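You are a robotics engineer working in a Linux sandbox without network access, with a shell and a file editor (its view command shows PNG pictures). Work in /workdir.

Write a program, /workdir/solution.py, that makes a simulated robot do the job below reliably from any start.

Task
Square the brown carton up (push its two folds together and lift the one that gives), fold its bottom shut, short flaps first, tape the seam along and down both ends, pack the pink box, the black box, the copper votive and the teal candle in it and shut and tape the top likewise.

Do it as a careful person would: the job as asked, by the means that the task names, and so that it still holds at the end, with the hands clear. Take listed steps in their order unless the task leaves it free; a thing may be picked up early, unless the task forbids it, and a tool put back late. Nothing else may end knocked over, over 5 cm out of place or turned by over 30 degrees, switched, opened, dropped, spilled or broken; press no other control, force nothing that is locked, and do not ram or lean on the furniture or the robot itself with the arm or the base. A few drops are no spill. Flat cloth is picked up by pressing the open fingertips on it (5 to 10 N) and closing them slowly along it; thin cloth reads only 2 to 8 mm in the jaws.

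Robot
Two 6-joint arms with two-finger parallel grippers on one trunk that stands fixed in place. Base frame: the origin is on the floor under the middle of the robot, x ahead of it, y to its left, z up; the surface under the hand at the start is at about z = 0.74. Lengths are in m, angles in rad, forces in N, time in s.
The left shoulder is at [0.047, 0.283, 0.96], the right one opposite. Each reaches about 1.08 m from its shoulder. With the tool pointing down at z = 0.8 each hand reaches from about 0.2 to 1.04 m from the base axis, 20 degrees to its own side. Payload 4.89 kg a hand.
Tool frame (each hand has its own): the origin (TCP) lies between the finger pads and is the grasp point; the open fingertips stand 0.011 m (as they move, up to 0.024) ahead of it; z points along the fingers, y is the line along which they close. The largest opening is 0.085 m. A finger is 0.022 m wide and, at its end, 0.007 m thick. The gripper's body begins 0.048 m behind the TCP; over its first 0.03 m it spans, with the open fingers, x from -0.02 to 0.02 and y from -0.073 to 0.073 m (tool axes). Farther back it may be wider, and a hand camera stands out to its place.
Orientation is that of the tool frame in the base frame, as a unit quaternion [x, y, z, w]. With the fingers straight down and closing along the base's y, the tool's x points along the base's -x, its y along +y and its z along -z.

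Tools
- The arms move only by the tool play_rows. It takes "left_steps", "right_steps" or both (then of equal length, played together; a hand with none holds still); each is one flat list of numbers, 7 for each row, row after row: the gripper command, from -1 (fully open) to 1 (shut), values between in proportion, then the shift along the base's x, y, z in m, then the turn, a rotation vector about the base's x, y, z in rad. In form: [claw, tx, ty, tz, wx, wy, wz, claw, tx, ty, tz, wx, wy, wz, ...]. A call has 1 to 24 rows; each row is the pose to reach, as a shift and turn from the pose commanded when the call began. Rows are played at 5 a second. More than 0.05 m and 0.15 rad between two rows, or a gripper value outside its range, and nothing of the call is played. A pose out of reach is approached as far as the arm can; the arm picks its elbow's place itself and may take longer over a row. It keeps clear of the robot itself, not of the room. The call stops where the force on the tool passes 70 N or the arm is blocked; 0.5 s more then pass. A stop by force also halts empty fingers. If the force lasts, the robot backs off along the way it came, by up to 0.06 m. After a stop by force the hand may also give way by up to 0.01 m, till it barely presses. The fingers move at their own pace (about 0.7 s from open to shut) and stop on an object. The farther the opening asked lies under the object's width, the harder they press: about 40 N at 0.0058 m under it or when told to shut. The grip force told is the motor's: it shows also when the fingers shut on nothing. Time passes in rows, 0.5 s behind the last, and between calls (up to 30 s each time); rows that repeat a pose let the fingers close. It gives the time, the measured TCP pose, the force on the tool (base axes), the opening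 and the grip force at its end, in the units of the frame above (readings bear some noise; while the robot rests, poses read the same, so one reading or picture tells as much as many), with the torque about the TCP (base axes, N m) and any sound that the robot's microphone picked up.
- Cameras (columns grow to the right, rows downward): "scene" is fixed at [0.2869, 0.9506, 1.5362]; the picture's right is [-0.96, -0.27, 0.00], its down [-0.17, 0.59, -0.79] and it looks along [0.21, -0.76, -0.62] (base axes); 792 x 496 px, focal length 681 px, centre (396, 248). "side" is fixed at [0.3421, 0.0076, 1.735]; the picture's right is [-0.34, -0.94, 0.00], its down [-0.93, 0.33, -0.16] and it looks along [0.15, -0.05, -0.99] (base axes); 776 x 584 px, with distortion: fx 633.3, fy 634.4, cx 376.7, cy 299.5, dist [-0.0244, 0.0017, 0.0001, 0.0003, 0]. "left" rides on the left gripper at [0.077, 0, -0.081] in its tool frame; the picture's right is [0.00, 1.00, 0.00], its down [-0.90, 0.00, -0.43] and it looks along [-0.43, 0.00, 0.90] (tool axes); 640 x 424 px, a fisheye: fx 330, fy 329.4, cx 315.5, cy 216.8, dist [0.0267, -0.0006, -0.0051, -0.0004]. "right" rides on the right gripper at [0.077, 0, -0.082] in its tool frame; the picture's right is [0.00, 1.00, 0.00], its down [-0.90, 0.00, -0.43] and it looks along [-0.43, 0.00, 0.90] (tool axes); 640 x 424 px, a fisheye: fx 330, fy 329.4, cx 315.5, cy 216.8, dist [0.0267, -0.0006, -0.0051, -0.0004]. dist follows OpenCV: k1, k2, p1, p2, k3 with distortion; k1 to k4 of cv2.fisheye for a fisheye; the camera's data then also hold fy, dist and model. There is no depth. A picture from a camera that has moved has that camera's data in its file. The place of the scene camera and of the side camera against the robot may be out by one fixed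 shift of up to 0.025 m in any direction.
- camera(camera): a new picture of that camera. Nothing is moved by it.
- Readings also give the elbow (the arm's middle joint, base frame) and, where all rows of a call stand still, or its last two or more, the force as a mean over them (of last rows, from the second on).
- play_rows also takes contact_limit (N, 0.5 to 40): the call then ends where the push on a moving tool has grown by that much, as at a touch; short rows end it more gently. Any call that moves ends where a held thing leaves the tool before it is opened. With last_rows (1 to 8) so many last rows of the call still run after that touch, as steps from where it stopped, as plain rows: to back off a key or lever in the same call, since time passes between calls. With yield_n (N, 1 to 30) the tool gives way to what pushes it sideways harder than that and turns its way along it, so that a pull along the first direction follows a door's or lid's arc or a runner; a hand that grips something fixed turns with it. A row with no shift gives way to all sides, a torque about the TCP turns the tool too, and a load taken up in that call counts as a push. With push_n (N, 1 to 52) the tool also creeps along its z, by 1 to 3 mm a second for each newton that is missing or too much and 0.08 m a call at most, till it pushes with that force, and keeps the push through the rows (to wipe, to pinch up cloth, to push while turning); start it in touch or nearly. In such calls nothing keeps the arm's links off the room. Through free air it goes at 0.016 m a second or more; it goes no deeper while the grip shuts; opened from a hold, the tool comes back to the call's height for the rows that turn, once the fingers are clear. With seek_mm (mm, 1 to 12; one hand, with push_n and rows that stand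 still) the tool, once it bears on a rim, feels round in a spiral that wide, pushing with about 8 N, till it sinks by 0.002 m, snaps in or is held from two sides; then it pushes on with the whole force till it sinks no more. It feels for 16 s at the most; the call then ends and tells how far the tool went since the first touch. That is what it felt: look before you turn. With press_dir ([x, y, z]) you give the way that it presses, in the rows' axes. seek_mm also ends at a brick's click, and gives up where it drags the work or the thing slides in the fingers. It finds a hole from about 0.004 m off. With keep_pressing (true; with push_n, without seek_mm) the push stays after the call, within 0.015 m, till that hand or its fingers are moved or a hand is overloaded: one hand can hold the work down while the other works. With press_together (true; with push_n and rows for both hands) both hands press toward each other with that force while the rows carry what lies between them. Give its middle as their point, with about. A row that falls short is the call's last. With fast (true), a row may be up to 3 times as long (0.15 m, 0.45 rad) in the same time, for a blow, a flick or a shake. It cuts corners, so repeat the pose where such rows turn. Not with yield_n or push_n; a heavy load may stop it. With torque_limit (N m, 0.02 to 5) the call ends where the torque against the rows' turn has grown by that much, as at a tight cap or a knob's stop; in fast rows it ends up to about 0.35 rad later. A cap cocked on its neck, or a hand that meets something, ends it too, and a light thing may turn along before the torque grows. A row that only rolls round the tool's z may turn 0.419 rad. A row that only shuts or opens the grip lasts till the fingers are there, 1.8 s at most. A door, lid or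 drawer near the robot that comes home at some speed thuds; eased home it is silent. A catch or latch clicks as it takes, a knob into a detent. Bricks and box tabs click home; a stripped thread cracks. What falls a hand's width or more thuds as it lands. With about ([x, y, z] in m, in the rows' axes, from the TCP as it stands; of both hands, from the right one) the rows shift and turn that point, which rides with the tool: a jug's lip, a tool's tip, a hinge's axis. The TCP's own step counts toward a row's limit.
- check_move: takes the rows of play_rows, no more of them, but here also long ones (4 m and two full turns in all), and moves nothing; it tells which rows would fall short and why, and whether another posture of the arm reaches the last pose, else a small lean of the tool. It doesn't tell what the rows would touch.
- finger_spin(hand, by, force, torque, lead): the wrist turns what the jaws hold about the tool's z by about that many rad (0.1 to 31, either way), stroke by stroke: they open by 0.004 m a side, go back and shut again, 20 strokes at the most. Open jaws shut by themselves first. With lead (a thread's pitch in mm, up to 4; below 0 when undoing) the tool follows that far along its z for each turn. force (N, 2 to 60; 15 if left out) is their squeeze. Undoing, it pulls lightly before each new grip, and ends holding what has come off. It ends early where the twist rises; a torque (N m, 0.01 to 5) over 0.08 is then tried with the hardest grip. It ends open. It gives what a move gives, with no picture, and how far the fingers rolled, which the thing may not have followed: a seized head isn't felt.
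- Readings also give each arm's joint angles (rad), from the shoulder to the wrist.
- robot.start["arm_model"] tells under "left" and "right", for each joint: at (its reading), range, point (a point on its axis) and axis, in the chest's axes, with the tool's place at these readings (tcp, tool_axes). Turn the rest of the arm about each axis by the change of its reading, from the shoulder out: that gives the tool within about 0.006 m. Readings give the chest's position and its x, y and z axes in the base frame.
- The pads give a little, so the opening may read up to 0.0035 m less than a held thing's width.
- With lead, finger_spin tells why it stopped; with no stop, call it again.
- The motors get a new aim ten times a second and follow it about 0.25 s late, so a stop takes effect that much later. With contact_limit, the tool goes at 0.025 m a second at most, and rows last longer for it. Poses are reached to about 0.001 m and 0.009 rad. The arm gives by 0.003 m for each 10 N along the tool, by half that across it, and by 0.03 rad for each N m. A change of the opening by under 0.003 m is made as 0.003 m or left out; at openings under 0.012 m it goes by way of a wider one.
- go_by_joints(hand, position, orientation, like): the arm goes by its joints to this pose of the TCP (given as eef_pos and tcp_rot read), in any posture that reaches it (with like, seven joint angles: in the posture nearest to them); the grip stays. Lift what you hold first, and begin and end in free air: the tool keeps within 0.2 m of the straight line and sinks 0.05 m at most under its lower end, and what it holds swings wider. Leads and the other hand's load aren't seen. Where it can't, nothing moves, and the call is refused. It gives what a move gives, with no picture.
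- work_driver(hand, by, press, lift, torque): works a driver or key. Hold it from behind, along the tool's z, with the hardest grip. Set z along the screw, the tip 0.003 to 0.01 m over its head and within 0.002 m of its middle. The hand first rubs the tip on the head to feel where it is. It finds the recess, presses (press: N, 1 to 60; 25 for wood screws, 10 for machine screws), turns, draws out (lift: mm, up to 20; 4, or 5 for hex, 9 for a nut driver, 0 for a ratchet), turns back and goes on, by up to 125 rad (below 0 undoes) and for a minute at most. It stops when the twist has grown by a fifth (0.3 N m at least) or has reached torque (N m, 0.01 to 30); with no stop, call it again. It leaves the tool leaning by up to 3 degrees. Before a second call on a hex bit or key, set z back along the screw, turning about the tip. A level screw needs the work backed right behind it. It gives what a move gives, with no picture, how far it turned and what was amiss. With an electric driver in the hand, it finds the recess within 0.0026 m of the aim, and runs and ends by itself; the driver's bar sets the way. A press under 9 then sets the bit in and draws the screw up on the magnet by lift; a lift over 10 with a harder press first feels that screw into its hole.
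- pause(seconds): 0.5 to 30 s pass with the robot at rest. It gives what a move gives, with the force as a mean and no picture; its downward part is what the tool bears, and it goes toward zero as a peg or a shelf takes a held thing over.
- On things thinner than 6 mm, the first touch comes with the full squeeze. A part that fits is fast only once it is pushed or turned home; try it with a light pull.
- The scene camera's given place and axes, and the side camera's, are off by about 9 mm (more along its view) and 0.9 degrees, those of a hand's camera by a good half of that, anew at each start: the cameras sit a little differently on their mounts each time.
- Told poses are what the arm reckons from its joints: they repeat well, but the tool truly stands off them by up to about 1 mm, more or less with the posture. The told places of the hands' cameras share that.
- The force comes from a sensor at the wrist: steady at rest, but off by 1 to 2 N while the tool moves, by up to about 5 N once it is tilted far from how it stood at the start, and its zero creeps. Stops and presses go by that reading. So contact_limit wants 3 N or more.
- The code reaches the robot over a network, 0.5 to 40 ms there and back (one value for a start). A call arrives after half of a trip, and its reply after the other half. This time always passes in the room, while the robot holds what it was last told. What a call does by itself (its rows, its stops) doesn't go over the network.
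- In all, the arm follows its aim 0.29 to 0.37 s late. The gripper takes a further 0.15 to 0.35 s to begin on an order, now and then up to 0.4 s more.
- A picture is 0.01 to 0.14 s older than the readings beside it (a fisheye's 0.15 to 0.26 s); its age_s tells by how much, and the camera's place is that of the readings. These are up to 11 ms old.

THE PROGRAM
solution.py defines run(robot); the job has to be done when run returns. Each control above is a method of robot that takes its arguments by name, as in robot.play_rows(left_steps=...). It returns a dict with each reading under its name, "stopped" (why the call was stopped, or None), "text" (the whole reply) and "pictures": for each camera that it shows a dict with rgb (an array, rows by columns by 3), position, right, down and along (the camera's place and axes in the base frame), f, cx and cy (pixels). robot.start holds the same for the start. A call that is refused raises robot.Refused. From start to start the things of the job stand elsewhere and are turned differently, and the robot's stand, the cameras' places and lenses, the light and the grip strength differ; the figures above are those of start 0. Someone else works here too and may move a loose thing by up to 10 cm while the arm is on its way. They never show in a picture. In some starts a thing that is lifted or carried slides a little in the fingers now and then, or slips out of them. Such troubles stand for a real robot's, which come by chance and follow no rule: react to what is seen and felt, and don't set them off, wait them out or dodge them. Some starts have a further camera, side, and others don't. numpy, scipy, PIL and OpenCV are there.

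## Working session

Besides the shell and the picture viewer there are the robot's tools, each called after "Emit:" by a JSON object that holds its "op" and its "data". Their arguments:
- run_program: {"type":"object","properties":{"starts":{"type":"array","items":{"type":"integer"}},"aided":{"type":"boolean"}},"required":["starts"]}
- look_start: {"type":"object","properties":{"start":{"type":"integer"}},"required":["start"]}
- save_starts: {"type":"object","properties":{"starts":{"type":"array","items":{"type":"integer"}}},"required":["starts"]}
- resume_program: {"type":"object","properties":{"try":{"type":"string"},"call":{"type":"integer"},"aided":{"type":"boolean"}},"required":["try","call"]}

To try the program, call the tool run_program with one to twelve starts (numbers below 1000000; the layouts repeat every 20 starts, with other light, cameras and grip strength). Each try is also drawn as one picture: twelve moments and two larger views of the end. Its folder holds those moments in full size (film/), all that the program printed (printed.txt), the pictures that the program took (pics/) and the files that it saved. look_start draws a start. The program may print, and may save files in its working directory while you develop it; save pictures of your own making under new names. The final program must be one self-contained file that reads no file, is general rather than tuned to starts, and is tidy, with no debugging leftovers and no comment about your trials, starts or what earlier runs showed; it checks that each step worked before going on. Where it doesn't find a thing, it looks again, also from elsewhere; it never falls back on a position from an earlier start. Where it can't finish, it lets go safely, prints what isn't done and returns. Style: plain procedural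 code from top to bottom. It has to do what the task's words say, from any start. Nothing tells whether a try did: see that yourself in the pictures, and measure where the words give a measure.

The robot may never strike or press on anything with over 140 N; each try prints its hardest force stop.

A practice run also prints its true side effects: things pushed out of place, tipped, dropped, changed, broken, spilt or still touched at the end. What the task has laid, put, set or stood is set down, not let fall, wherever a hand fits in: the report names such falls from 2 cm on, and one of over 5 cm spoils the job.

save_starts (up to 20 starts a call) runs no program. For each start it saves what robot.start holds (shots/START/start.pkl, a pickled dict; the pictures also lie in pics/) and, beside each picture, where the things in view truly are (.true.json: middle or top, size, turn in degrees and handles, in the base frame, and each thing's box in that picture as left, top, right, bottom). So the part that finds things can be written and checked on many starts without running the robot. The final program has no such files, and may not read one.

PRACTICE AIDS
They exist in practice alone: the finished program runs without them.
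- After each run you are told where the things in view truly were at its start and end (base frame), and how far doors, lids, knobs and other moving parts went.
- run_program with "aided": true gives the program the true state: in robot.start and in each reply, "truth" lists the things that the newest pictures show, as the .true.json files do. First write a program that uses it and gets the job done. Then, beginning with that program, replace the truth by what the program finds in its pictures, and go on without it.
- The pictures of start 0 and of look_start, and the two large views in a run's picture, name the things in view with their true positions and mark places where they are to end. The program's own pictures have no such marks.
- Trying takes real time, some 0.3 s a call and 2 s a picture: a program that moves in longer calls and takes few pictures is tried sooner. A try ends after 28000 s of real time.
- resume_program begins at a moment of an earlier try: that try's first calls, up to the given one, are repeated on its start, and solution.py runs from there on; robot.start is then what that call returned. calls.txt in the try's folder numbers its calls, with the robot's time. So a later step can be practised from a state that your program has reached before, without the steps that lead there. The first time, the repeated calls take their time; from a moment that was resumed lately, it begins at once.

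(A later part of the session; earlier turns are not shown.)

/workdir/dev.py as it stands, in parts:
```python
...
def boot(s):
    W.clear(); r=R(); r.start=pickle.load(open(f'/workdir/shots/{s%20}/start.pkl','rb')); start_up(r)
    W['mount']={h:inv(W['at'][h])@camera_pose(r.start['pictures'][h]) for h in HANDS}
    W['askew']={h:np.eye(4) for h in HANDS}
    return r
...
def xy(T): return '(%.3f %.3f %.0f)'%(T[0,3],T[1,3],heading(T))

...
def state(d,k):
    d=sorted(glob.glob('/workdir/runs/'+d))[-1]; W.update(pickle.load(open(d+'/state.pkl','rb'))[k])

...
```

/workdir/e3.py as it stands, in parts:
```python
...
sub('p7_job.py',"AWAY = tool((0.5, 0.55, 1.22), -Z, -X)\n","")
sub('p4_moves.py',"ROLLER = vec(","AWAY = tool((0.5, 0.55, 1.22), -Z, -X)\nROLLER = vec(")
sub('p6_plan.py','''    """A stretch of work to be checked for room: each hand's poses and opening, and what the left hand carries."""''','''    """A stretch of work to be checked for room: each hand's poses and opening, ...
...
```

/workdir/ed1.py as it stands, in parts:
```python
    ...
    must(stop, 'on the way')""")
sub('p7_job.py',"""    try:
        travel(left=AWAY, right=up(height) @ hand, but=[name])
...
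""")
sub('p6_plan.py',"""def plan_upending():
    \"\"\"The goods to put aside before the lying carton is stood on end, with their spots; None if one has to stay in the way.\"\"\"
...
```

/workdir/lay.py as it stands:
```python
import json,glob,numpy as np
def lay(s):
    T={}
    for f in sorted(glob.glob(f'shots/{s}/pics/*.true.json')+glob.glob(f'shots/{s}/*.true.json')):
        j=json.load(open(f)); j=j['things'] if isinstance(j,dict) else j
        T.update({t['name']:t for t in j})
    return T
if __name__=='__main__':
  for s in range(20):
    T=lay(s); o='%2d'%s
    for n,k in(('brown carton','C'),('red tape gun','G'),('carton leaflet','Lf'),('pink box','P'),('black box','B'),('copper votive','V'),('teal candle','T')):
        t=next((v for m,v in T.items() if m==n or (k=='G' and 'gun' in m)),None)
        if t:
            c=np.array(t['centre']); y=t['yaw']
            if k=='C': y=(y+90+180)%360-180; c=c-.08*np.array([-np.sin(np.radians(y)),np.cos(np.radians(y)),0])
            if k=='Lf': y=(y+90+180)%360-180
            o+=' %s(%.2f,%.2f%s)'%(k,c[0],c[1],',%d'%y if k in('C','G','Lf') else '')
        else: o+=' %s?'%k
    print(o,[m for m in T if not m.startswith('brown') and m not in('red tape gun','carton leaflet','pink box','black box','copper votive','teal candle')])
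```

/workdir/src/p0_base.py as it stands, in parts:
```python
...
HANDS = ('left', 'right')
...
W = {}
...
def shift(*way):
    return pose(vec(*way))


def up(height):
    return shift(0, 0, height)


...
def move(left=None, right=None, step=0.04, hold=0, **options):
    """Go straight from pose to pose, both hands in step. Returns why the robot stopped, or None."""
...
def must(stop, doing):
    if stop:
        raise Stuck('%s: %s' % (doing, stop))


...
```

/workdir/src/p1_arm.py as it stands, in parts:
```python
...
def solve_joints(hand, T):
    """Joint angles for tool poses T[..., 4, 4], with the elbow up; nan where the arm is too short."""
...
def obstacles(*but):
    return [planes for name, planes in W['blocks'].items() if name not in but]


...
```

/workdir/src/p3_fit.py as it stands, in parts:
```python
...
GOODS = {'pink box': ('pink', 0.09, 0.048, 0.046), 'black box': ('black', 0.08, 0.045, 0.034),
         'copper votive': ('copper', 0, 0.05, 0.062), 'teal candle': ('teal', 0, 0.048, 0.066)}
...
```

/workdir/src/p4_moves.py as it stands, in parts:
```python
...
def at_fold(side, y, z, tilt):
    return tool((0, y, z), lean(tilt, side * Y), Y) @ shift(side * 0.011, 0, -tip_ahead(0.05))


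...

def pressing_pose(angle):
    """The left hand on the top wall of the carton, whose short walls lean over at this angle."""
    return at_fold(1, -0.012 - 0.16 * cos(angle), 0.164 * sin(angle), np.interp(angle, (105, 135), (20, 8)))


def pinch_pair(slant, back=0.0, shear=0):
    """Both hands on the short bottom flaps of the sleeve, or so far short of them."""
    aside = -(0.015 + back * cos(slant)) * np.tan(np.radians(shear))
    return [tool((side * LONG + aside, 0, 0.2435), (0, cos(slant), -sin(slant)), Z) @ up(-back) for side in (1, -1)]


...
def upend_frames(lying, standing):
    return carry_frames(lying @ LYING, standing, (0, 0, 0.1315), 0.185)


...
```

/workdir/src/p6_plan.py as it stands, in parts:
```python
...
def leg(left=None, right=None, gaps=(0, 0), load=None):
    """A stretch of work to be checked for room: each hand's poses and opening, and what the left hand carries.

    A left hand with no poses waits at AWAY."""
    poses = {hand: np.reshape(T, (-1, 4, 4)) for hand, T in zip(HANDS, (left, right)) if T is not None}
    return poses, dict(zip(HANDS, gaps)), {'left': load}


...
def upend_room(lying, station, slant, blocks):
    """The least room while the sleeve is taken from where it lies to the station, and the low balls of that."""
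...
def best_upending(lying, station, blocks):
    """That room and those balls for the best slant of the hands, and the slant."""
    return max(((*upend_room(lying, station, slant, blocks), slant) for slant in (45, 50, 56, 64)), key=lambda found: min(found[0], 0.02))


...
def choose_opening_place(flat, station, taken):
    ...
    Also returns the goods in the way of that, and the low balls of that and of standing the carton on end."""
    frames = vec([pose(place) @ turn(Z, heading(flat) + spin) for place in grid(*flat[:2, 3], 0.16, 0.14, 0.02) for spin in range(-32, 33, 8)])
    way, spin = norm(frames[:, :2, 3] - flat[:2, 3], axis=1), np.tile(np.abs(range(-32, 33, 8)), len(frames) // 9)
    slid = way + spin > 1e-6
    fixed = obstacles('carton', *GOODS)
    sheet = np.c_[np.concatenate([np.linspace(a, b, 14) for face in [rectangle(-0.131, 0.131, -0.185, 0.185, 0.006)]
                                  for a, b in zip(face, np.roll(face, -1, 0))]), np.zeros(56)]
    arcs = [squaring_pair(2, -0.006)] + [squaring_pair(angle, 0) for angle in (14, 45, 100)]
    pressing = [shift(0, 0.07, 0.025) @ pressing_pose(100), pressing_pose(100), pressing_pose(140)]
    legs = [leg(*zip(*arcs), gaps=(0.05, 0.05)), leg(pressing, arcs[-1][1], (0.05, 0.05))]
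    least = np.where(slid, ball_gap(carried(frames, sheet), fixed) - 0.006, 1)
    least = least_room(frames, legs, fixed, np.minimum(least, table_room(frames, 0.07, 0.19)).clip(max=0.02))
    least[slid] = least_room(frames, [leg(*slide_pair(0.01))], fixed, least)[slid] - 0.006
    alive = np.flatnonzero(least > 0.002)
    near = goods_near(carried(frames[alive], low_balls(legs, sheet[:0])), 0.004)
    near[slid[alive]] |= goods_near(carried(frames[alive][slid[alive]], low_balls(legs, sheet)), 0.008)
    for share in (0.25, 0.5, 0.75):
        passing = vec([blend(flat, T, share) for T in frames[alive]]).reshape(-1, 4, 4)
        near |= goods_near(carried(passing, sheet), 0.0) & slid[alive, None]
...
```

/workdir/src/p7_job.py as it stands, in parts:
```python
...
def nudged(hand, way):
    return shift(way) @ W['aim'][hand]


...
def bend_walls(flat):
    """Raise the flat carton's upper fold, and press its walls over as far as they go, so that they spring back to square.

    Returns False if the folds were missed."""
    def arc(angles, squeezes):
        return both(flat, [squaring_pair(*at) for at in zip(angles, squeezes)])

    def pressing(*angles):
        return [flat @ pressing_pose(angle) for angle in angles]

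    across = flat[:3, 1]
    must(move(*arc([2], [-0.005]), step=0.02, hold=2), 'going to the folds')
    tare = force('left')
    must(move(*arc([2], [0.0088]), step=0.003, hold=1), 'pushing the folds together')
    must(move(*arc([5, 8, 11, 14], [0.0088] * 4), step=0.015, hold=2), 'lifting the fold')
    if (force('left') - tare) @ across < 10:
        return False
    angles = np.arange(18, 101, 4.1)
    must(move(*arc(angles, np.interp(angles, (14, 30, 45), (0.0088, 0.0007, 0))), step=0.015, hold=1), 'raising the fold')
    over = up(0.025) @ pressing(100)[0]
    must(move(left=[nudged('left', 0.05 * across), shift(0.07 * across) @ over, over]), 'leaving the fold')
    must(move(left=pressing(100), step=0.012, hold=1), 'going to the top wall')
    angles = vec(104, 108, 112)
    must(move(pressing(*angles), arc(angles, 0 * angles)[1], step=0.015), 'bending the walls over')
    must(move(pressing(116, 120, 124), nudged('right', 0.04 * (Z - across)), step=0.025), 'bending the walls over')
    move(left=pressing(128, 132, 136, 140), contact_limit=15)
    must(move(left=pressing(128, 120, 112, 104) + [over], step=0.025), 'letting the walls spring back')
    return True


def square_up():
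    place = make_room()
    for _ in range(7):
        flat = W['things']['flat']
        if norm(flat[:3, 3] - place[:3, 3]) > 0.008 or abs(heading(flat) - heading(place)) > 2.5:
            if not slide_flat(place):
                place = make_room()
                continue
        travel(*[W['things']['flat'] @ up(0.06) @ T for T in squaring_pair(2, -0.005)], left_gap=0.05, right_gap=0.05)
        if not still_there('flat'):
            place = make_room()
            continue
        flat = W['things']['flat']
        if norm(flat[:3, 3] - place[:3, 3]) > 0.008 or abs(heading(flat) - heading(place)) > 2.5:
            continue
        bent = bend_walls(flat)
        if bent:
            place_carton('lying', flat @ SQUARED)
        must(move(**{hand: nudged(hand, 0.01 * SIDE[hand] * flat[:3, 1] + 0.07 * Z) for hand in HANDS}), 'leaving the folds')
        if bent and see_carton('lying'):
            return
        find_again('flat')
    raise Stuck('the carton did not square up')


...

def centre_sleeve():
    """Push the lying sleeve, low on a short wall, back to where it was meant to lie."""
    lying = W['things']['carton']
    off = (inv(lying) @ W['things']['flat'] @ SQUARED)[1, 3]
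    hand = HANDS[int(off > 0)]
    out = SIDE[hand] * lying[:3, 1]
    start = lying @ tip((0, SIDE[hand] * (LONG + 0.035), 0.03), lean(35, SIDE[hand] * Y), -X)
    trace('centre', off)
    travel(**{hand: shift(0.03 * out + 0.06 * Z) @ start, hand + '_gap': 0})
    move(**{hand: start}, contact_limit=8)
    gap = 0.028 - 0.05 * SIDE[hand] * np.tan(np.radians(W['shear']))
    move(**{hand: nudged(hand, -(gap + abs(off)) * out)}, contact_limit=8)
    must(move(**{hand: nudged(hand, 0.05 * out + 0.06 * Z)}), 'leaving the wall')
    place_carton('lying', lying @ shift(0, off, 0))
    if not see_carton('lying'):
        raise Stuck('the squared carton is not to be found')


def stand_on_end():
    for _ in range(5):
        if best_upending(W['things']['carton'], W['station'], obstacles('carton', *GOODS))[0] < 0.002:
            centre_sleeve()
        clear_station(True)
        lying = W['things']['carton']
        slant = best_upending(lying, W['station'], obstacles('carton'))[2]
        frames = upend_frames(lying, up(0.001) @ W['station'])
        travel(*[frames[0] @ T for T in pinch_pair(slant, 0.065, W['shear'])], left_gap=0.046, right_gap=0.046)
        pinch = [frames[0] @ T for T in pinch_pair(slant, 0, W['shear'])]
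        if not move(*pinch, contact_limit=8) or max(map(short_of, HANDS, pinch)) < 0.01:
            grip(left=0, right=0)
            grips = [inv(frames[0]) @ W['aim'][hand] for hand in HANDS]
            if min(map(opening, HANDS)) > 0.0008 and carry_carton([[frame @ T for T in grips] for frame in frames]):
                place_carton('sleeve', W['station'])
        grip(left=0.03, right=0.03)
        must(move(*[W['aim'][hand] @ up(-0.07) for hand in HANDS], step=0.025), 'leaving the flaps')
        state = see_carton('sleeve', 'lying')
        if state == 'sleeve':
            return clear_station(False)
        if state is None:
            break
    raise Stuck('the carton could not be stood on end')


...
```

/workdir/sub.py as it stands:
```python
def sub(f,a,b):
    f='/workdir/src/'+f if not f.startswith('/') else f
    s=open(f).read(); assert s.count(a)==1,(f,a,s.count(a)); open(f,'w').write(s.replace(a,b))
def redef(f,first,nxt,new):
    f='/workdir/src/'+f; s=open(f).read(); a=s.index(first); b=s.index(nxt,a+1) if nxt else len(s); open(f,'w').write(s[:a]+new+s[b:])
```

Emit:
{"op": "run_program", "data": {"starts": [116,144,131,114,115,141], "aided": true}}

```text
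start 116: the program ran to its end; ended at 134 s after 58 calls; force stops 0; side effects: none; picture: runs/057_start116/film.png
truly, at the start (base frame, m): brown carton middle [0.325, 0.148, 0.742], turned -88.0 degrees; pink box middle [0.375, -0.142, 0.763], turned 1.0 degrees; brown carton inside top [0.28, 0.146, 0.823], turned -88.0 degrees; black box middle [0.619, -0.202, 0.757], turned 116.0 degrees; copper votive middle [0.273, -0.183, 0.771], turned 13.0 degrees; teal candle middle [0.407, -0.251, 0.773], turned -139.0 degrees; carton leaflet middle [0.711, 0.165, 0.873], turned -83.0 degrees; brown carton right top flap middle [0.419, -0.034, 0.745], turned to -0.0 degrees (shut 90.0, open 0.0); brown carton back top flap middle [0.422, -0.009, 0.751], turned to 0.0 degrees (shut 90.0, open 0.0); video lamp switch middle [0.65, -0.502, 1.033], slid to 0.008 (shut 0.0, open 0.008); brown carton back wall middle [0.331, -0.012, 0.751], turned to 178.0 degrees (shut 90.0, open 0.0); red tape gun middle [0.41, 0.378, 0.769], turned 9.0 degrees; brown carton left top flap middle [0.411, 0.176, 0.748], turned to 0.0 degrees (shut 90.0, open 0.0); brown carton front top flap middle [0.416, 0.151, 0.742], turned to 0.0 degrees (shut 90.0, open 0.0); brown carton right bottom flap middle [0.244, -0.041, 0.745], turned to -0.0 degrees (shut 90.0, open 0.0); brown carton back bottom flap middle [0.24, -0.016, 0.751], turned to 0.0 degrees (shut 90.0, open 0.0)
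truly, at the end (base frame, m): brown carton middle [0.47, -0.003, 0.742], turned -99.0 degrees; pink box middle [0.495, -0.2, 0.763], turned 150.0 degrees; brown carton inside top [0.426, 0.004, 0.823], turned -99.0 degrees; black box middle [0.619, -0.202, 0.757], turned 116.0 degrees; copper votive middle [0.273, -0.183, 0.771], turned 13.0 degrees; teal candle middle [0.407, -0.251, 0.773], turned -139.0 degrees; brown carton back bottom flap middle [0.363, -0.098, 0.86], turned to 1.6 degrees (shut 90.0, open 0.0); brown carton right bottom flap middle [0.359, -0.15, 0.8], turned to -0.0 degrees (shut 90.0, open 0.0); brown carton left bottom flap middle [0.391, 0.061, 0.803], turned to -0.0 degrees (shut 90.0, open 0.0); brown carton back wall middle [0.453, -0.112, 0.861], turned to 133.8 degrees (shut 90.0, open 0.0); brown carton right wall middle [0.445, -0.163, 0.8], turned to 46.2 degrees (shut 90.0, open 0.0); brown carton front bottom flap middle [0.38, 0.011, 0.743], turned to 1.2 degrees (shut 90.0, open 0.0); brown carton left wall middle [0.478, 0.048, 0.803], turned to 46.2 degrees (shut 90.0, open 0.0); brown carton back top flap middle [0.543, -0.126, 0.861], turned to 0.1 degrees (shut 90.0, open 0.0); brown carton left top flap middle [0.564, 0.034, 0.803], turned to -0.0 degrees (shut 90.0, open 0.0); brown carton front top flap middle [0.56, -0.017, 0.742], turned to 0.0 degrees (shut 90.0, open 0.0)
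truly, parts that move: brown carton right top flap turns from 90 (shut) to 0 (open) degrees: -0 at the start, -0 to -0 on the way, 0 at the end; brown carton back top flap turns from 90 (shut) to 0 (open) degrees: 0 at the start, 0 to 0.1 on the way, 0.1 at the end; video lamp switch slides from 0 (shut) to 8 (open) mm: 8 at the start, 8 to 8 on the way, 8 at the end; brown carton back wall turns from 90 (shut) to 0 (open) degrees: 178 at the start, 62.6 to 178 on the way, 133.8 at the end; brown carton left top flap turns from 90 (shut) to 0 (open) degrees: 0 at the start, 0 to 0 on the way, -0 at the end; brown carton front top flap turns from 90 (shut) to 0 (open) degrees: 0 at the start, 0 to 0 on the way, 0 at the end; brown carton right bottom flap turns from 90 (shut) to 0 (open) degrees: -0 at the start, -0 to -0 on the way, -0 at the end; brown carton back bottom flap turns from 90 (shut) to 0 (open) degrees: 0 at the start, 0 to 2.1 on the way, 1.6 at the end
FAILED 2 stand it on end Stuck('on the way: out of reach') t=126

start 144: the program ran to its end; ended at 136 s after 59 calls; force stops 0; side effects: none; picture: runs/057_start144/film.png
truly, at the start (base frame, m): brown carton middle [0.347, 0.143, 0.742], turned -63.0 degrees; pink box middle [0.253, -0.196, 0.763], turned -48.0 degrees; brown carton inside top [0.307, 0.123, 0.823], turned -63.0 degrees; black box middle [0.567, -0.192, 0.757], turned -139.0 degrees; copper votive middle [0.433, -0.25, 0.771], turned -37.0 degrees; teal candle middle [0.347, -0.245, 0.773], turned 101.0 degrees; video lamp switch middle [0.65, -0.502, 1.033], slid to 0.008 (shut 0.0, open 0.008); brown carton back top flap middle [0.501, 0.043, 0.751], turned to 0.0 degrees (shut 90.0, open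 0.0); brown carton front top flap middle [0.428, 0.185, 0.742], turned to 0.0 degrees (shut 90.0, open 0.0); brown carton left top flap middle [0.413, 0.206, 0.748], turned to 0.0 degrees (shut 90.0, open 0.0); brown carton right top flap middle [0.509, 0.018, 0.745], turned to -0.0 degrees (shut 90.0, open 0.0); carton leaflet middle [0.743, 0.009, 0.873], turned -91.0 degrees; brown carton back wall middle [0.419, 0.001, 0.751], turned to 178.0 degrees (shut 90.0, open 0.0); brown carton left wall middle [0.335, 0.166, 0.748], turned to 2.0 degrees (shut 90.0, open 0.0); brown carton right wall middle [0.431, -0.022, 0.745], turned to 2.0 degrees (shut 90.0, open 0.0); video lamp middle [0.591, -0.6, 0.513], turned 90.0 degrees
truly, at the end (base frame, m): brown carton middle [0.422, 0.081, 0.871], turned -162.0 degrees; pink box middle [0.253, -0.196, 0.763], turned -48.0 degrees; brown carton inside top [0.446, 0.003, 0.916], turned -162.0 degrees; black box middle [0.567, -0.192, 0.757], turned -139.0 degrees; copper votive middle [0.433, -0.25, 0.771], turned -37.0 degrees; teal candle middle [0.347, -0.245, 0.773], turned 101.0 degrees; brown carton front bottom flap middle [0.422, 0.08, 0.963], turned to 1.2 degrees (shut 90.0, open 0.0); brown carton back bottom flap middle [0.456, -0.079, 0.963], turned to 0.0 degrees (shut 90.0, open 0.0); brown carton right bottom flap middle [0.337, -0.031, 0.959], turned to -0.3 degrees (shut 90.0, open 0.0); brown carton left bottom flap middle [0.54, 0.033, 0.959], turned to 0.5 degrees (shut 90.0, open 0.0); brown carton back wall middle [0.456, -0.079, 0.871], turned to 95.8 degrees (shut 90.0, open 0.0); brown carton right wall middle [0.337, -0.031, 0.871], turned to 84.2 degrees (shut 90.0, open 0.0); brown carton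 left wall middle [0.541, 0.033, 0.871], turned to 84.2 degrees (shut 90.0, open 0.0); brown carton front top flap middle [0.422, 0.08, 0.78], turned to 1.3 degrees (shut 90.0, open 0.0); brown carton right top flap middle [0.337, -0.031, 0.784], turned to 0.0 degrees (shut 90.0, open 0.0); brown carton back top flap middle [0.456, -0.079, 0.78], turned to 0.5 degrees (shut 90.0, open 0.0)
truly, parts that move: video lamp switch slides from 0 (shut) to 8 (open) mm: 8 at the start, 8 to 8 on the way, 8 at the end; brown carton back top flap turns from 90 (shut) to 0 (open) degrees: 0 at the start, 0 to 0.5 on the way, 0.5 at the end; brown carton front top flap turns from 90 (shut) to 0 (open) degrees: 0 at the start, 0 to 1.3 on the way, 1.3 at the end; brown carton left top flap turns from 90 (shut) to 0 (open) degrees: 0 at the start, 0 to 0 on the way, -0 at the end; brown carton right top flap turns from 90 (shut) to 0 (open) degrees: -0 at the start, -0 to -0 on the way, 0 at the end; brown carton back wall turns from 90 (shut) to 0 (open) degrees: 178 at the start, 59.5 to 178 on the way, 95.8 at the end; brown carton left wall turns from 90 (shut) to 0 (open) degrees: 2 at the start, 2 to 120.5 on the way, 84.2 at the end; brown carton right wall turns from 90 (shut) to 0 (open) degrees: 2 at the start, 2 to 90.3 on the way, 84.2 at the end
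done 2 t=134

start 131: the program ran to its end; ended at 233 s after 96 calls; force stops 0; side effects: none; picture: runs/057_start131/film.png
truly, at the start (base frame, m): pink box middle [0.538, 0.002, 0.763], turned -83.0 degrees; brown carton inside top [0.316, 0.315, 0.823], turned -80.0 degrees; black box middle [0.457, -0.081, 0.757], turned -113.0 degrees; copper votive middle [0.708, -0.117, 0.771], turned 37.0 degrees; teal candle middle [0.337, -0.116, 0.773], turned -37.0 degrees; red tape gun middle [0.46, 0.55, 0.769], turned 12.0 degrees; brown carton left top flap middle [0.442, 0.362, 0.748], turned to 0.0 degrees (shut 90.0, open 0.0); brown carton left wall middle [0.356, 0.347, 0.748], turned to 2.0 degrees (shut 90.0, open 0.0); brown carton front top flap middle [0.45, 0.338, 0.742], turned to 0.0 degrees (shut 90.0, open 0.0); brown carton back top flap middle [0.477, 0.181, 0.751], turned to 0.0 degrees (shut 90.0, open 0.0); carton leaflet middle [0.79, 0.198, 0.873], turned -81.0 degrees; brown carton left bottom flap middle [0.269, 0.332, 0.748], turned to 0.0 degrees (shut 90.0, open 0.0); brown carton back wall middle [0.387, 0.165, 0.751], turned to 178.0 degrees (shut 90.0, open 0.0); brown carton front bottom flap middle [0.27, 0.307, 0.742], turned to 0.0 degrees (shut 90.0, open 0.0); brown carton right bottom flap middle [0.305, 0.125, 0.745], turned to -0.0 degrees (shut 90.0, open 0.0); brown carton back bottom flap middle [0.297, 0.149, 0.751], turned to 0.0 degrees (shut 90.0, open 0.0)
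truly, at the end (base frame, m): brown carton middle [0.437, 0.068, 0.871], turned -177.0 degrees; pink box middle [0.644, 0.133, 0.763], turned 104.0 degrees; brown carton inside top [0.441, -0.014, 0.916], turned -177.0 degrees; black box middle [0.597, 0.257, 0.757], turned 109.0 degrees; copper votive middle [0.708, -0.117, 0.771], turned 37.0 degrees; teal candle middle [0.646, -0.009, 0.773], turned 83.0 degrees; brown carton back bottom flap middle [0.433, -0.096, 0.963], turned to 0.0 degrees (shut 90.0, open 0.0); brown carton front bottom flap middle [0.438, 0.067, 0.963], turned to 1.3 degrees (shut 90.0, open 0.0); brown carton right bottom flap middle [0.329, -0.019, 0.959], turned to 0.2 degrees (shut 90.0, open 0.0); brown carton left bottom flap middle [0.542, -0.009, 0.959], turned to -0.5 degrees (shut 90.0, open 0.0); brown carton back wall middle [0.433, -0.096, 0.871], turned to 94.4 degrees (shut 90.0, open 0.0); brown carton right wall middle [0.329, -0.019, 0.871], turned to 85.6 degrees (shut 90.0, open 0.0); brown carton left wall middle [0.542, -0.009, 0.871], turned to 85.6 degrees (shut 90.0, open 0.0); brown carton back top flap middle [0.433, -0.096, 0.78], turned to -0.4 degrees (shut 90.0, open 0.0); brown carton front top flap middle [0.438, 0.067, 0.78], turned to 1.0 degrees (shut 90.0, open 0.0); brown carton right top flap middle [0.329, -0.019, 0.784], turned to 0.8 degrees (shut 90.0, open 0.0)
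truly, parts that move: brown carton left top flap turns from 90 (shut) to 0 (open) degrees: 0 at the start, 0 to 0 on the way, -0 at the end; brown carton left wall turns from 90 (shut) to 0 (open) degrees: 2 at the start, 2 to 122.5 on the way, 85.6 at the end; brown carton front top flap turns from 90 (shut) to 0 (open) degrees: 0 at the start, 0 to 1.2 on the way, 1 at the end; brown carton back top flap turns from 90 (shut) to 0 (open) degrees: 0 at the start, -0.4 to 0 on the way, -0.4 at the end; brown carton left bottom flap turns from 90 (shut) to 0 (open) degrees: 0 at the start, -0.6 to 0 on the way, -0.5 at the end; brown carton back wall turns from 90 (shut) to 0 (open) degrees: 178 at the start, 57.5 to 178 on the way, 94.4 at the end; brown carton front bottom flap turns from 90 (shut) to 0 (open) degrees: 0 at the start, 0 to 1.8 on the way, 1.3 at the end; brown carton right bottom flap turns from 90 (shut) to 0 (open) degrees: -0 at the start, -0 to 0.9 on the way, 0.2 at the end
done 2 t=232

start 114: the program ran to its end; ended at 167 s after 67 calls; force stops 0; side effects: none; picture: runs/057_start114/film.png
truly, at the start (base frame, m): brown carton middle [0.675, 0.117, 0.742], turned -135.0 degrees; pink box middle [0.568, -0.214, 0.763], turned -57.0 degrees; brown carton inside top [0.644, 0.148, 0.823], turned -135.0 degrees; black box middle [0.488, -0.14, 0.757], turned 107.0 degrees; copper votive middle [0.32, -0.065, 0.771], turned 135.0 degrees; teal candle middle [0.359, 0.041, 0.773], turned 142.0 degrees; brown carton left bottom flap middle [0.631, 0.196, 0.748], turned to 0.0 degrees (shut 90.0, open 0.0); brown carton front bottom flap middle [0.611, 0.181, 0.742], turned to 0.0 degrees (shut 90.0, open 0.0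); brown carton left wall middle [0.693, 0.134, 0.748], turned to 2.0 degrees (shut 90.0, open 0.0); carton leaflet middle [0.858, -0.18, 0.873], turned -135.0 degrees; brown carton back top flap middle [0.627, -0.061, 0.751], turned to 0.0 degrees (shut 90.0, open 0.0); red tape gun middle [0.829, 0.265, 0.769], turned -35.0 degrees; brown carton back bottom flap middle [0.498, 0.068, 0.751], turned to 0.0 degrees (shut 90.0, open 0.0); brown carton left top flap middle [0.755, 0.072, 0.748], turned to 0.0 degrees (shut 90.0, open 0.0); brown carton back wall middle [0.562, 0.003, 0.751], turned to 178.0 degrees (shut 90.0, open 0.0); brown carton front top flap middle [0.74, 0.052, 0.742], turned to 0.0 degrees (shut 90.0, open 0.0)
truly, at the end (base frame, m): brown carton middle [0.529, 0.098, 0.871], turned -159.0 degrees; pink box middle [0.568, -0.214, 0.763], turned -56.0 degrees; brown carton inside top [0.558, 0.022, 0.916], turned -159.0 degrees; black box middle [0.449, -0.168, 0.757], turned -90.0 degrees; copper votive middle [0.32, -0.065, 0.771], turned 135.0 degrees; teal candle middle [0.448, -0.277, 0.773], turned -22.0 degrees; brown carton right bottom flap middle [0.44, -0.021, 0.959], turned to -1.0 degrees (shut 90.0, open 0.0); brown carton front bottom flap middle [0.529, 0.098, 0.963], turned to 0.3 degrees (shut 90.0, open 0.0); brown carton back bottom flap middle [0.551, -0.064, 0.963], turned to 0.0 degrees (shut 90.0, open 0.0); brown carton left bottom flap middle [0.64, 0.055, 0.959], turned to -0.0 degrees (shut 90.0, open 0.0); brown carton right wall middle [0.44, -0.022, 0.871], turned to 76.4 degrees (shut 90.0, open 0.0); brown carton back wall middle [0.551, -0.064, 0.871], turned to 103.6 degrees (shut 90.0, open 0.0); brown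 carton left wall middle [0.64, 0.055, 0.871], turned to 76.4 degrees (shut 90.0, open 0.0); brown carton right top flap middle [0.44, -0.021, 0.784], turned to 0.0 degrees (shut 90.0, open 0.0); brown carton back top flap middle [0.551, -0.064, 0.78], turned to 0.0 degrees (shut 90.0, open 0.0); brown carton front top flap middle [0.529, 0.098, 0.78], turned to 0.3 degrees (shut 90.0, open 0.0)
truly, parts that move: brown carton left bottom flap turns from 90 (shut) to 0 (open) degrees: 0 at the start, -0.6 to 0 on the way, -0 at the end; brown carton front bottom flap turns from 90 (shut) to 0 (open) degrees: 0 at the start, 0 to 0.3 on the way, 0.3 at the end; brown carton left wall turns from 90 (shut) to 0 (open) degrees: 2 at the start, 2 to 121 on the way, 76.4 at the end; brown carton back top flap turns from 90 (shut) to 0 (open) degrees: 0 at the start, 0 to 0 on the way, 0 at the end; brown carton back bottom flap turns from 90 (shut) to 0 (open) degrees: 0 at the start, 0 to 0 on the way, 0 at the end; brown carton left top flap turns from 90 (shut) to 0 (open) degrees: 0 at the start, 0 to 0 on the way, -0 at the end; brown carton back wall turns from 90 (shut) to 0 (open) degrees: 178 at the start, 59 to 178 on the way, 103.6 at the end; brown carton front top flap turns from 90 (shut) to 0 (open) degrees: 0 at the start, 0 to 0.3 on the way, 0.3 at the end
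done 2 t=165

start 115: the program ran to its end; ended at 153 s after 66 calls; force stops 0; side effects: none; picture: runs/057_start115/film.png
truly, at the start (base frame, m): brown carton middle [0.403, 0.229, 0.742], turned -91.0 degrees; pink box middle [0.578, -0.094, 0.763], turned -27.0 degrees; brown carton inside top [0.358, 0.23, 0.823], turned -91.0 degrees; black box middle [0.695, -0.196, 0.757], turned 104.0 degrees; copper votive middle [0.32, -0.105, 0.771], turned 125.0 degrees; teal candle middle [0.37, -0.248, 0.773], turned 125.0 degrees; red tape gun middle [0.52, 0.464, 0.769], turned 17.0 degrees; video lamp switch middle [0.7, -0.452, 1.033], slid to 0.008 (shut 0.0, open 0.008); brown carton right top flap middle [0.488, 0.043, 0.745], turned to -0.0 degrees (shut 90.0, open 0.0); brown carton back top flap middle [0.492, 0.068, 0.751], turned to 0.0 degrees (shut 90.0, open 0.0); brown carton right wall middle [0.4, 0.044, 0.745], turned to 2.0 degrees (shut 90.0, open 0.0); brown carton back wall middle [0.4, 0.069, 0.751], turned to 178.0 degrees (shut 90.0, open 0.0); carton leaflet middle [0.794, 0.087, 0.873], turned -80.0 degrees; brown carton left top flap middle [0.49, 0.253, 0.748], turned to 0.0 degrees (shut 90.0, open 0.0); brown carton front top flap middle [0.494, 0.228, 0.742], turned to 0.0 degrees (shut 90.0, open 0.0); brown carton right bottom flap middle [0.313, 0.045, 0.745], turned to -0.0 degrees (shut 90.0, open 0.0)
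truly, at the end (base frame, m): brown carton middle [0.456, 0.121, 0.871], turned -160.0 degrees; pink box middle [0.585, -0.155, 0.763], turned 150.0 degrees; brown carton inside top [0.484, 0.044, 0.916], turned -160.0 degrees; black box middle [0.695, -0.196, 0.757], turned 104.0 degrees; copper votive middle [0.32, -0.105, 0.771], turned 125.0 degrees; teal candle middle [0.37, -0.248, 0.773], turned 125.0 degrees; brown carton front bottom flap middle [0.457, 0.12, 0.963], turned to 1.1 degrees (shut 90.0, open 0.0); brown carton back bottom flap middle [0.49, -0.039, 0.963], turned to 0.1 degrees (shut 90.0, open 0.0); brown carton right bottom flap middle [0.373, 0.005, 0.959], turned to -0.0 degrees (shut 90.0, open 0.0); brown carton left bottom flap middle [0.574, 0.077, 0.959], turned to 0.2 degrees (shut 90.0, open 0.0); brown carton back wall middle [0.49, -0.039, 0.871], turned to 98.1 degrees (shut 90.0, open 0.0); brown carton right wall middle [0.373, 0.005, 0.871], turned to 81.9 degrees (shut 90.0, open 0.0); brown carton left wall middle [0.574, 0.077, 0.871], turned to 81.9 degrees (shut 90.0, open 0.0); brown carton front top flap middle [0.457, 0.12, 0.78], turned to 1.2 degrees (shut 90.0, open 0.0); brown carton right top flap middle [0.373, 0.005, 0.784], turned to 0.0 degrees (shut 90.0, open 0.0); brown carton back top flap middle [0.49, -0.039, 0.78], turned to 0.3 degrees (shut 90.0, open 0.0)
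truly, parts that move: video lamp switch slides from 0 (shut) to 8 (open) mm: 8 at the start, 8 to 8 on the way, 8 at the end; brown carton right top flap turns from 90 (shut) to 0 (open) degrees: -0 at the start, -0 to -0 on the way, 0 at the end; brown carton back top flap turns from 90 (shut) to 0 (open) degrees: 0 at the start, 0 to 0.3 on the way, 0.3 at the end; brown carton right wall turns from 90 (shut) to 0 (open) degrees: 2 at the start, 2 to 90.4 on the way, 81.9 at the end; brown carton back wall turns from 90 (shut) to 0 (open) degrees: 178 at the start, 62.1 to 178 on the way, 98.1 at the end; brown carton left top flap turns from 90 (shut) to 0 (open) degrees: 0 at the start, 0 to 0 on the way, -0 at the end; brown carton front top flap turns from 90 (shut) to 0 (open) degrees: 0 at the start, 0 to 1.2 on the way, 1.2 at the end; brown carton right bottom flap turns from 90 (shut) to 0 (open) degrees: -0 at the start, -0.7 to -0 on the way, -0 at the end
done 2 t=151

start 141: the program ran to its end; ended at 156 s after 66 calls; force stops 0; side effects: none; picture: runs/057_start141/film.png
truly, at the start (base frame, m): pink box middle [0.548, -0.093, 0.763], turned -123.0 degrees; brown carton inside top [0.572, 0.257, 0.823], turned -100.0 degrees; black box middle [0.68, -0.137, 0.757], turned -122.0 degrees; copper votive middle [0.75, -0.015, 0.771], turned 84.0 degrees; teal candle middle [0.431, -0.128, 0.773], turned 147.0 degrees; brown carton left bottom flap middle [0.535, 0.289, 0.748], turned to 0.0 degrees (shut 90.0, open 0.0); brown carton front bottom flap middle [0.526, 0.265, 0.742], turned to 0.0 degrees (shut 90.0, open 0.0); brown carton left wall middle [0.621, 0.274, 0.748], turned to 2.0 degrees (shut 90.0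, open 0.0); red tape gun middle [0.607, 0.477, 0.769], turned 10.0 degrees; brown carton left top flap middle [0.707, 0.259, 0.748], turned to 0.0 degrees (shut 90.0, open 0.0); brown carton back bottom flap middle [0.499, 0.108, 0.751], turned to 0.0 degrees (shut 90.0, open 0.0); brown carton right top flap middle [0.67, 0.052, 0.745], turned to -0.0 degrees (shut 90.0, open 0.0); brown carton front top flap middle [0.706, 0.233, 0.742], turned to 0.0 degrees (shut 90.0, open 0.0); brown carton back top flap middle [0.679, 0.076, 0.751], turned to 0.0 degrees (shut 90.0, open 0.0); brown carton back wall middle [0.589, 0.092, 0.751], turned to 178.0 degrees (shut 90.0, open 0.0); brown carton right bottom flap middle [0.498, 0.082, 0.745], turned to -0.0 degrees (shut 90.0, open 0.0)
truly, at the end (base frame, m): brown carton middle [0.51, 0.124, 0.871], turned -170.0 degrees; pink box middle [0.54, -0.155, 0.763], turned -60.0 degrees; brown carton inside top [0.524, 0.044, 0.916], turned -170.0 degrees; black box middle [0.679, -0.141, 0.757], turned -121.0 degrees; copper votive middle [0.75, -0.015, 0.771], turned 84.0 degrees; teal candle middle [0.435, -0.155, 0.773], turned 161.0 degrees; brown carton front bottom flap middle [0.51, 0.124, 0.963], turned to 1.2 degrees (shut 90.0, open 0.0); brown carton back bottom flap middle [0.523, -0.039, 0.963], turned to 0.0 degrees (shut 90.0, open 0.0); brown carton right bottom flap middle [0.411, 0.025, 0.959], turned to 0.0 degrees (shut 90.0, open 0.0); brown carton left bottom flap middle [0.621, 0.061, 0.959], turned to 0.3 degrees (shut 90.0, open 0.0); brown carton back wall middle [0.523, -0.039, 0.871], turned to 95.7 degrees (shut 90.0, open 0.0); brown carton right wall middle [0.411, 0.024, 0.871], turned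 to 84.3 degrees (shut 90.0, open 0.0); brown carton left wall middle [0.622, 0.061, 0.871], turned to 84.3 degrees (shut 90.0, open 0.0); brown carton front top flap middle [0.51, 0.123, 0.78], turned to 1.4 degrees (shut 90.0, open 0.0); brown carton back top flap middle [0.523, -0.038, 0.78], turned to 0.5 degrees (shut 90.0, open 0.0); brown carton right top flap middle [0.412, 0.025, 0.784], turned to 0.9 degrees (shut 90.0, open 0.0)
truly, parts that move: brown carton left bottom flap turns from 90 (shut) to 0 (open) degrees: 0 at the start, -0.9 to 0.3 on the way, 0.3 at the end; brown carton front bottom flap turns from 90 (shut) to 0 (open) degrees: 0 at the start, 0 to 2.8 on the way, 1.2 at the end; brown carton left wall turns from 90 (shut) to 0 (open) degrees: 2 at the start, 2 to 121.3 on the way, 84.3 at the end; brown carton left top flap turns from 90 (shut) to 0 (open) degrees: 0 at the start, 0 to 0 on the way, -0 at the end; brown carton back bottom flap turns from 90 (shut) to 0 (open) degrees: 0 at the start, 0 to 0 on the way, 0 at the end; brown carton right top flap turns from 90 (shut) to 0 (open) degrees: -0 at the start, -0 to 0.9 on the way, 0.9 at the end; brown carton front top flap turns from 90 (shut) to 0 (open) degrees: 0 at the start, 0 to 1.4 on the way, 1.4 at the end; brown carton back top flap turns from 90 (shut) to 0 (open) degrees: 0 at the start, 0 to 0.5 on the way, 0.5 at the end
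done 2 t=155
```

```bash
cd /workdir && for s in 116 114 144; do ./lg 057_start$s 1 1 | cut -c1-170 | tail -17 | grep -v 'pic .* right$'; echo; done
```

```text
 89.5 l[437,280,763] F-2,29,-2 o50 r[456,-110,801] F1,-27,4 o50
 95.3 l[444,137,762] F-2,16,17 o55g5 r[456,-84,922] F-2,-2,36 o54g12
 97.0 l[440,183,792] F0,-1,0 o50 r[456,-83,923] F-1,-1,5 o49 @ 4 (left hand): the held thing left the tool
 98.9 l[444,121,943] F0,-1,0 o50 r[455,-83,923] F-3,-1,6 o49
 101.1 l[445,120,929] F-4,1,30 o52g9 
 102.6 l[443,154,922] F-4,5,31 o53g10 r[453,-49,915] F-5,14,42 o54g14
 104.5 l[443,158,908] F-1,-1,2 o49 r[454,-84,922] F-1,0,0 o51 @ 3 (right hand): the held thing left the tool
 105.7 l[442,180,894] F-1,0,2 o49 r[454,-97,937] F0,0,0 o51
 108.1 l[440,211,864] F-1,-1,0 o49 
 110.2 l[444,120,942] F-1,-1,0 o49 
 111.3 l[444,131,1011] F-1,-1,0 o49 r[454,-106,1008] F-1,0,0 o51
 116.6 l[387,102,1128] F0,0,0 o49 r[386,-118,1129] F0,0,0 o51
116.6 pic 13 left [0.452,0.005,0.742] -87.0 0 lw=63
 116.6 lying [ 0.448 -0.03 3.056 22.207 18.4 -7.655 0.699 20.869] 0.332 0.684
 116.6 lying [ 0.454 -0.03 2.643 22.254 -1.156 -5.787 -0.25 8.347] 0.565 0.612
 116.6 lying [ 0.453 -0.03 2.648 22.236 -1.123 -5.842 -0.314 8.443] 0.369 0.609

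 101.3 l[757,199,765] F17,17,-2 o50 r[482,-77,800] F-16,-16,3 o50
 106.9 l[657,98,763] F8,12,11 o51g3 r[501,-60,922] F-2,-2,33 o53g10
 110.2 l[644,86,943] F-1,0,-1 o50 r[502,-59,921] F1,2,33 o52g10
 111.7 l[645,86,928] F-3,1,21 o51g5 r[503,-58,921] F4,5,32 o52g8
 113.7 l[668,108,912] F0,0,0 o50 r[519,-40,898] F0,-1,1 o49 @ 3 (right hand): the held thing left the tool
 114.6 l[668,108,911] F1,0,4 o50 
 116.2 l[687,128,894] F0,0,1 o50 r[491,-68,937] F0,0,0 o49
 119.4 l[709,150,864] F0,1,0 o50 
 121.5 l[643,85,942] F-1,0,-1 o50 
 122.5 l[651,92,1012] F0,0,-2 o50 r[484,-75,1007] F1,0,0 o49
 126.2 l[566,92,1083] F0,0,-1 o50 r[492,-96,1072] F-1,0,0 o49
 129.9 l[489,104,1129] F0,0,1 o50 r[491,-117,1128] F0,0,0 o49
129.9 pic 12 left [0.54,-0.019,0.766] -135.0 13 lw=80
 129.9 lying [ 0.547 -0.012 -44.059 2.026 2.009 9.608 -1.569 0.101] 0.369 0.625
 129.9 lying [ 0.546 -0.02 -43.942 15.186 -0.93 -5.557 2.046 2.235] 0.326 0.556
 129.9 lying [ 0.455 -0.05 -87.302 45.165 -0.982 -1.813 -2.864 0.217] 0.27 0.274

 58.3 l[395,265,764] F1,28,2 o50 r[372,-124,802] F-1,-27,4 o50
 63.4 l[387,124,762] F0,22,18 o52g6 r[375,-98,920] F0,-2,34 o52g10
 65.1 l[388,169,785] F0,0,0 o50 r[375,-98,921] F0,-1,4 o50 @ 3 (left hand): the held thing left the tool
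 67.2 l[385,107,942] F0,0,1 o50 
 68.7 l[386,107,927] F-4,2,28 o52g7 r[375,-98,921] F1,1,3 o50
 70.2 l[388,140,918] F-2,8,26 o52g8 r[376,-66,911] F-1,11,34 o53g10
 72.0 l[388,141,910] F0,1,3 o50 r[374,-80,906] F0,0,0 o50 @ 1 (right hand): the held thing left the tool
 73.7 l[388,166,894] F0,0,2 o50 r[372,-110,937] F0,0,0 o50
 76.1 l[390,196,864] F0,0,1 o50 
 78.2 l[385,106,942] F0,0,1 o50 
 79.3 l[385,116,1012] F0,0,0 o50 r[371,-120,1008] F0,0,0 o50
 84.8 l[314,88,1128] F0,0,0 o50 r[314,-131,1129] F0,0,0 o50
84.8 pic 12 left [0.381,-0.031,0.742] -93.0 0 lw=67
 84.8 lying [ 0.372 -0.062 -2.938 19.74 21.462 -24.228 -0.32 20.69 ] 0.374 0.643
 84.8 lying [ 0.373 -0.062 -2.878 19.75 19.935 -22.743 -0.213 19.297] 0.568 0.667
 84.8 lying [ 0.377 -0.049 -3.164 36.89 -0.56 -15.925 0.274 14.127] 0.313 0.455
```

```bash
cd /workdir && ./lg 057_start116 2 2 | cut -c1-250 | head -30; python3 - <<'E'
exec(open('/workdir/dev.py').read())
boot(16); state('057_start116',2); print(xy(W['things']['carton']),W['shear'],xy(W['things']['flat']),xy(W['station']))
lying=W['things']['carton']
for s in (45,50,56,64):
    fr=upend_frames(lying,W['station']); print(s,upend_room(lying,W['station'],s,obstacles('carton'))[0])
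    for h,T in zip(HANDS,pinch_pair(s,0.065,W['shear'])): print('  ',h,np.degrees(solve_joints(h,fr[0]@T)).round(),(fr[0]@T)[:3,3])
E
```

```text
 116.6 ===== 2 stand it on end
 124.1 l[292,45,869] F-2,1,1 o46 r[314,-157,884] F1,-1,-1 o46 right hand out of reach,approached as far as the arm can: row 22 (row 22: the arm would meet the robot's body; short by 0.022 m and 0.052 
 125.0 right hand out of reach,approached as far as the arm can: row 1 (row 1: the arm would meet the robot's body; short by 0.022 m and 0.052 rad)
 125.8 right hand out of reach,approached as far as the arm can: row 1 (row 1: the arm would meet the robot's body; short by 0.022 m and 0.052 rad)
 125.8 Traceback (most recent call last):
 File "solution.py",line 2094,in run
 step()
 File "solution.py",line 1678,in stand_on_end
 travel(*[frames[0] @ T for T in pinch_pair(slant,0.065,W['shear'])],left_gap=0.046,right_gap=0.046)
 File "solution.py",line 377,in travel
 must(stop,'on the way')
 File "solution.py",line 189,in must
 raise Stuck('%s: %s' % (doing,stop))
<run_path>.Stuck: on the way: out of reach
 >> [0.47,-0.003,0.742] -99.0 0 bbf=1 fbf=1 lw=46
 129.7 r[314,-157,964] F0,-1,-2 o46
 133.6 l[291,44,949] F-1,1,0 o46 
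(0.454 -0.030 3) 22.253839448268277 (0.446 0.087 3) (0.420 0.000 16)
45 0.010256349186103877
   left [ 61.  18. 141. 183. 129.  55.] [0.2919 0.0448 0.8697]
   right [ 42.  15. 161. 214. 116.  30.] [ 0.3018 -0.169   0.8697]
50 0.007567479379693844
   left [ 63.  22. 141. 190. 134.  55.] [0.288  0.0463 0.8655]
   right [ 45.  25. 162. 228. 121.  31.] [ 0.2979 -0.1675  0.8655]
56 0.007423300493499898
   left [ 66.  28. 142. 198. 141.  55.] [0.2838 0.0484 0.86  ]
   right [ 49.  38. 160. 243. 127.  31.] [ 0.2937 -0.1654  0.86  ]
64 -0.019807771952372127
   left [ 69.  38. 141. 211. 149.  53.] [0.2792 0.0514 0.8522]
   right [ 55.  51. 157. 260. 135.  29.] [ 0.289  -0.1624  0.8522]
```

```bash
cd /workdir && cat > ed.py <<'E'
from sub import *
redef('p4_moves.py','def pressing_pose','def pinch_pair','''def pressing_path():
    """The right hand goes from the raised fold over the top wall, and down with it."""
    return [at_fold(-1, y, z, 6) for y, z in ((-0.135, 0.148), (-0.1, 0.146), (-0.06, 0.13), (-0.04, 0.104))]


''')
redef('p7_job.py','    def pressing(*angles)','    across = flat','')
redef('p7_job.py',"    over = up(0.025) @ pressing(100)[0]","def square_up",'''    away = nudged('left', 0.04 * across)
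    must(move(left=[away, shift(0.08 * across + 0.15 * Z) @ away]), 'leaving the fold')
    pressing = [flat @ T for T in pressing_path()]
    must(move(right=pressing[:-1], step=0.012), 'bending the walls over')
    move(right=pressing[-1], contact_limit=15)
    must(move(right=[pressing[2], up(0.005) @ pressing[1], up(0.025) @ pressing[0]], step=0.02), 'letting the walls spring back')
    return True


''')
redef('p6_plan.py','    pressing = [shift','    least = np.where(slid',"""    legs = [leg(*zip(*arcs), gaps=(0.05, 0.05)), leg(right=pressing_path(), gaps=(0, 0.05))]
""")
redef('p7_job.py','def centre_sleeve','def stand_on_end','')
sub('p7_job.py',"""        if best_upending(W['things']['carton'], W['station'], obstacles('carton', *GOODS))[0] < 0.002:
            centre_sleeve()
""","")
E
python3 ed.py && ./mk 1 && grep -n "def bend_walls" -A28 src/p7_job.py
```

```text
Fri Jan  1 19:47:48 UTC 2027
176:def bend_walls(flat):
177-    """Raise the flat carton's upper fold, and press its walls over as far as they go, so that they spring back to square.
178-
179-    Returns False if the folds were missed."""
180-    def arc(angles, squeezes):
181-        return both(flat, [squaring_pair(*at) for at in zip(angles, squeezes)])
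182-
183-    across = flat[:3, 1]
184-    must(move(*arc([2], [-0.005]), step=0.02, hold=2), 'going to the folds')
185-    tare = force('left')
186-    must(move(*arc([2], [0.0088]), step=0.003, hold=1), 'pushing the folds together')
187-    must(move(*arc([5, 8, 11, 14], [0.0088] * 4), step=0.015, hold=2), 'lifting the fold')
188-    if (force('left') - tare) @ across < 10:
189-        return False
190-    angles = np.arange(18, 101, 4.1)
191-    must(move(*arc(angles, np.interp(angles, (14, 30, 45), (0.0088, 0.0007, 0))), step=0.015, hold=1), 'raising the fold')
192-    away = nudged('left', 0.04 * across)
193-    must(move(left=[away, shift(0.08 * across + 0.15 * Z) @ away]), 'leaving the fold')
194-    pressing = [flat @ T for T in pressing_path()]
195-    must(move(right=pressing[:-1], step=0.012), 'bending the walls over')
196-    move(right=pressing[-1], contact_limit=15)
197-    must(move(right=[pressing[2], up(0.005) @ pressing[1], up(0.025) @ pressing[0]], step=0.02), 'letting the walls spring back')
198-    return True
199-
200-
201-def square_up():
202-    place = make_room()
203-    for _ in range(7):
204-        flat = W['things']['flat']
```

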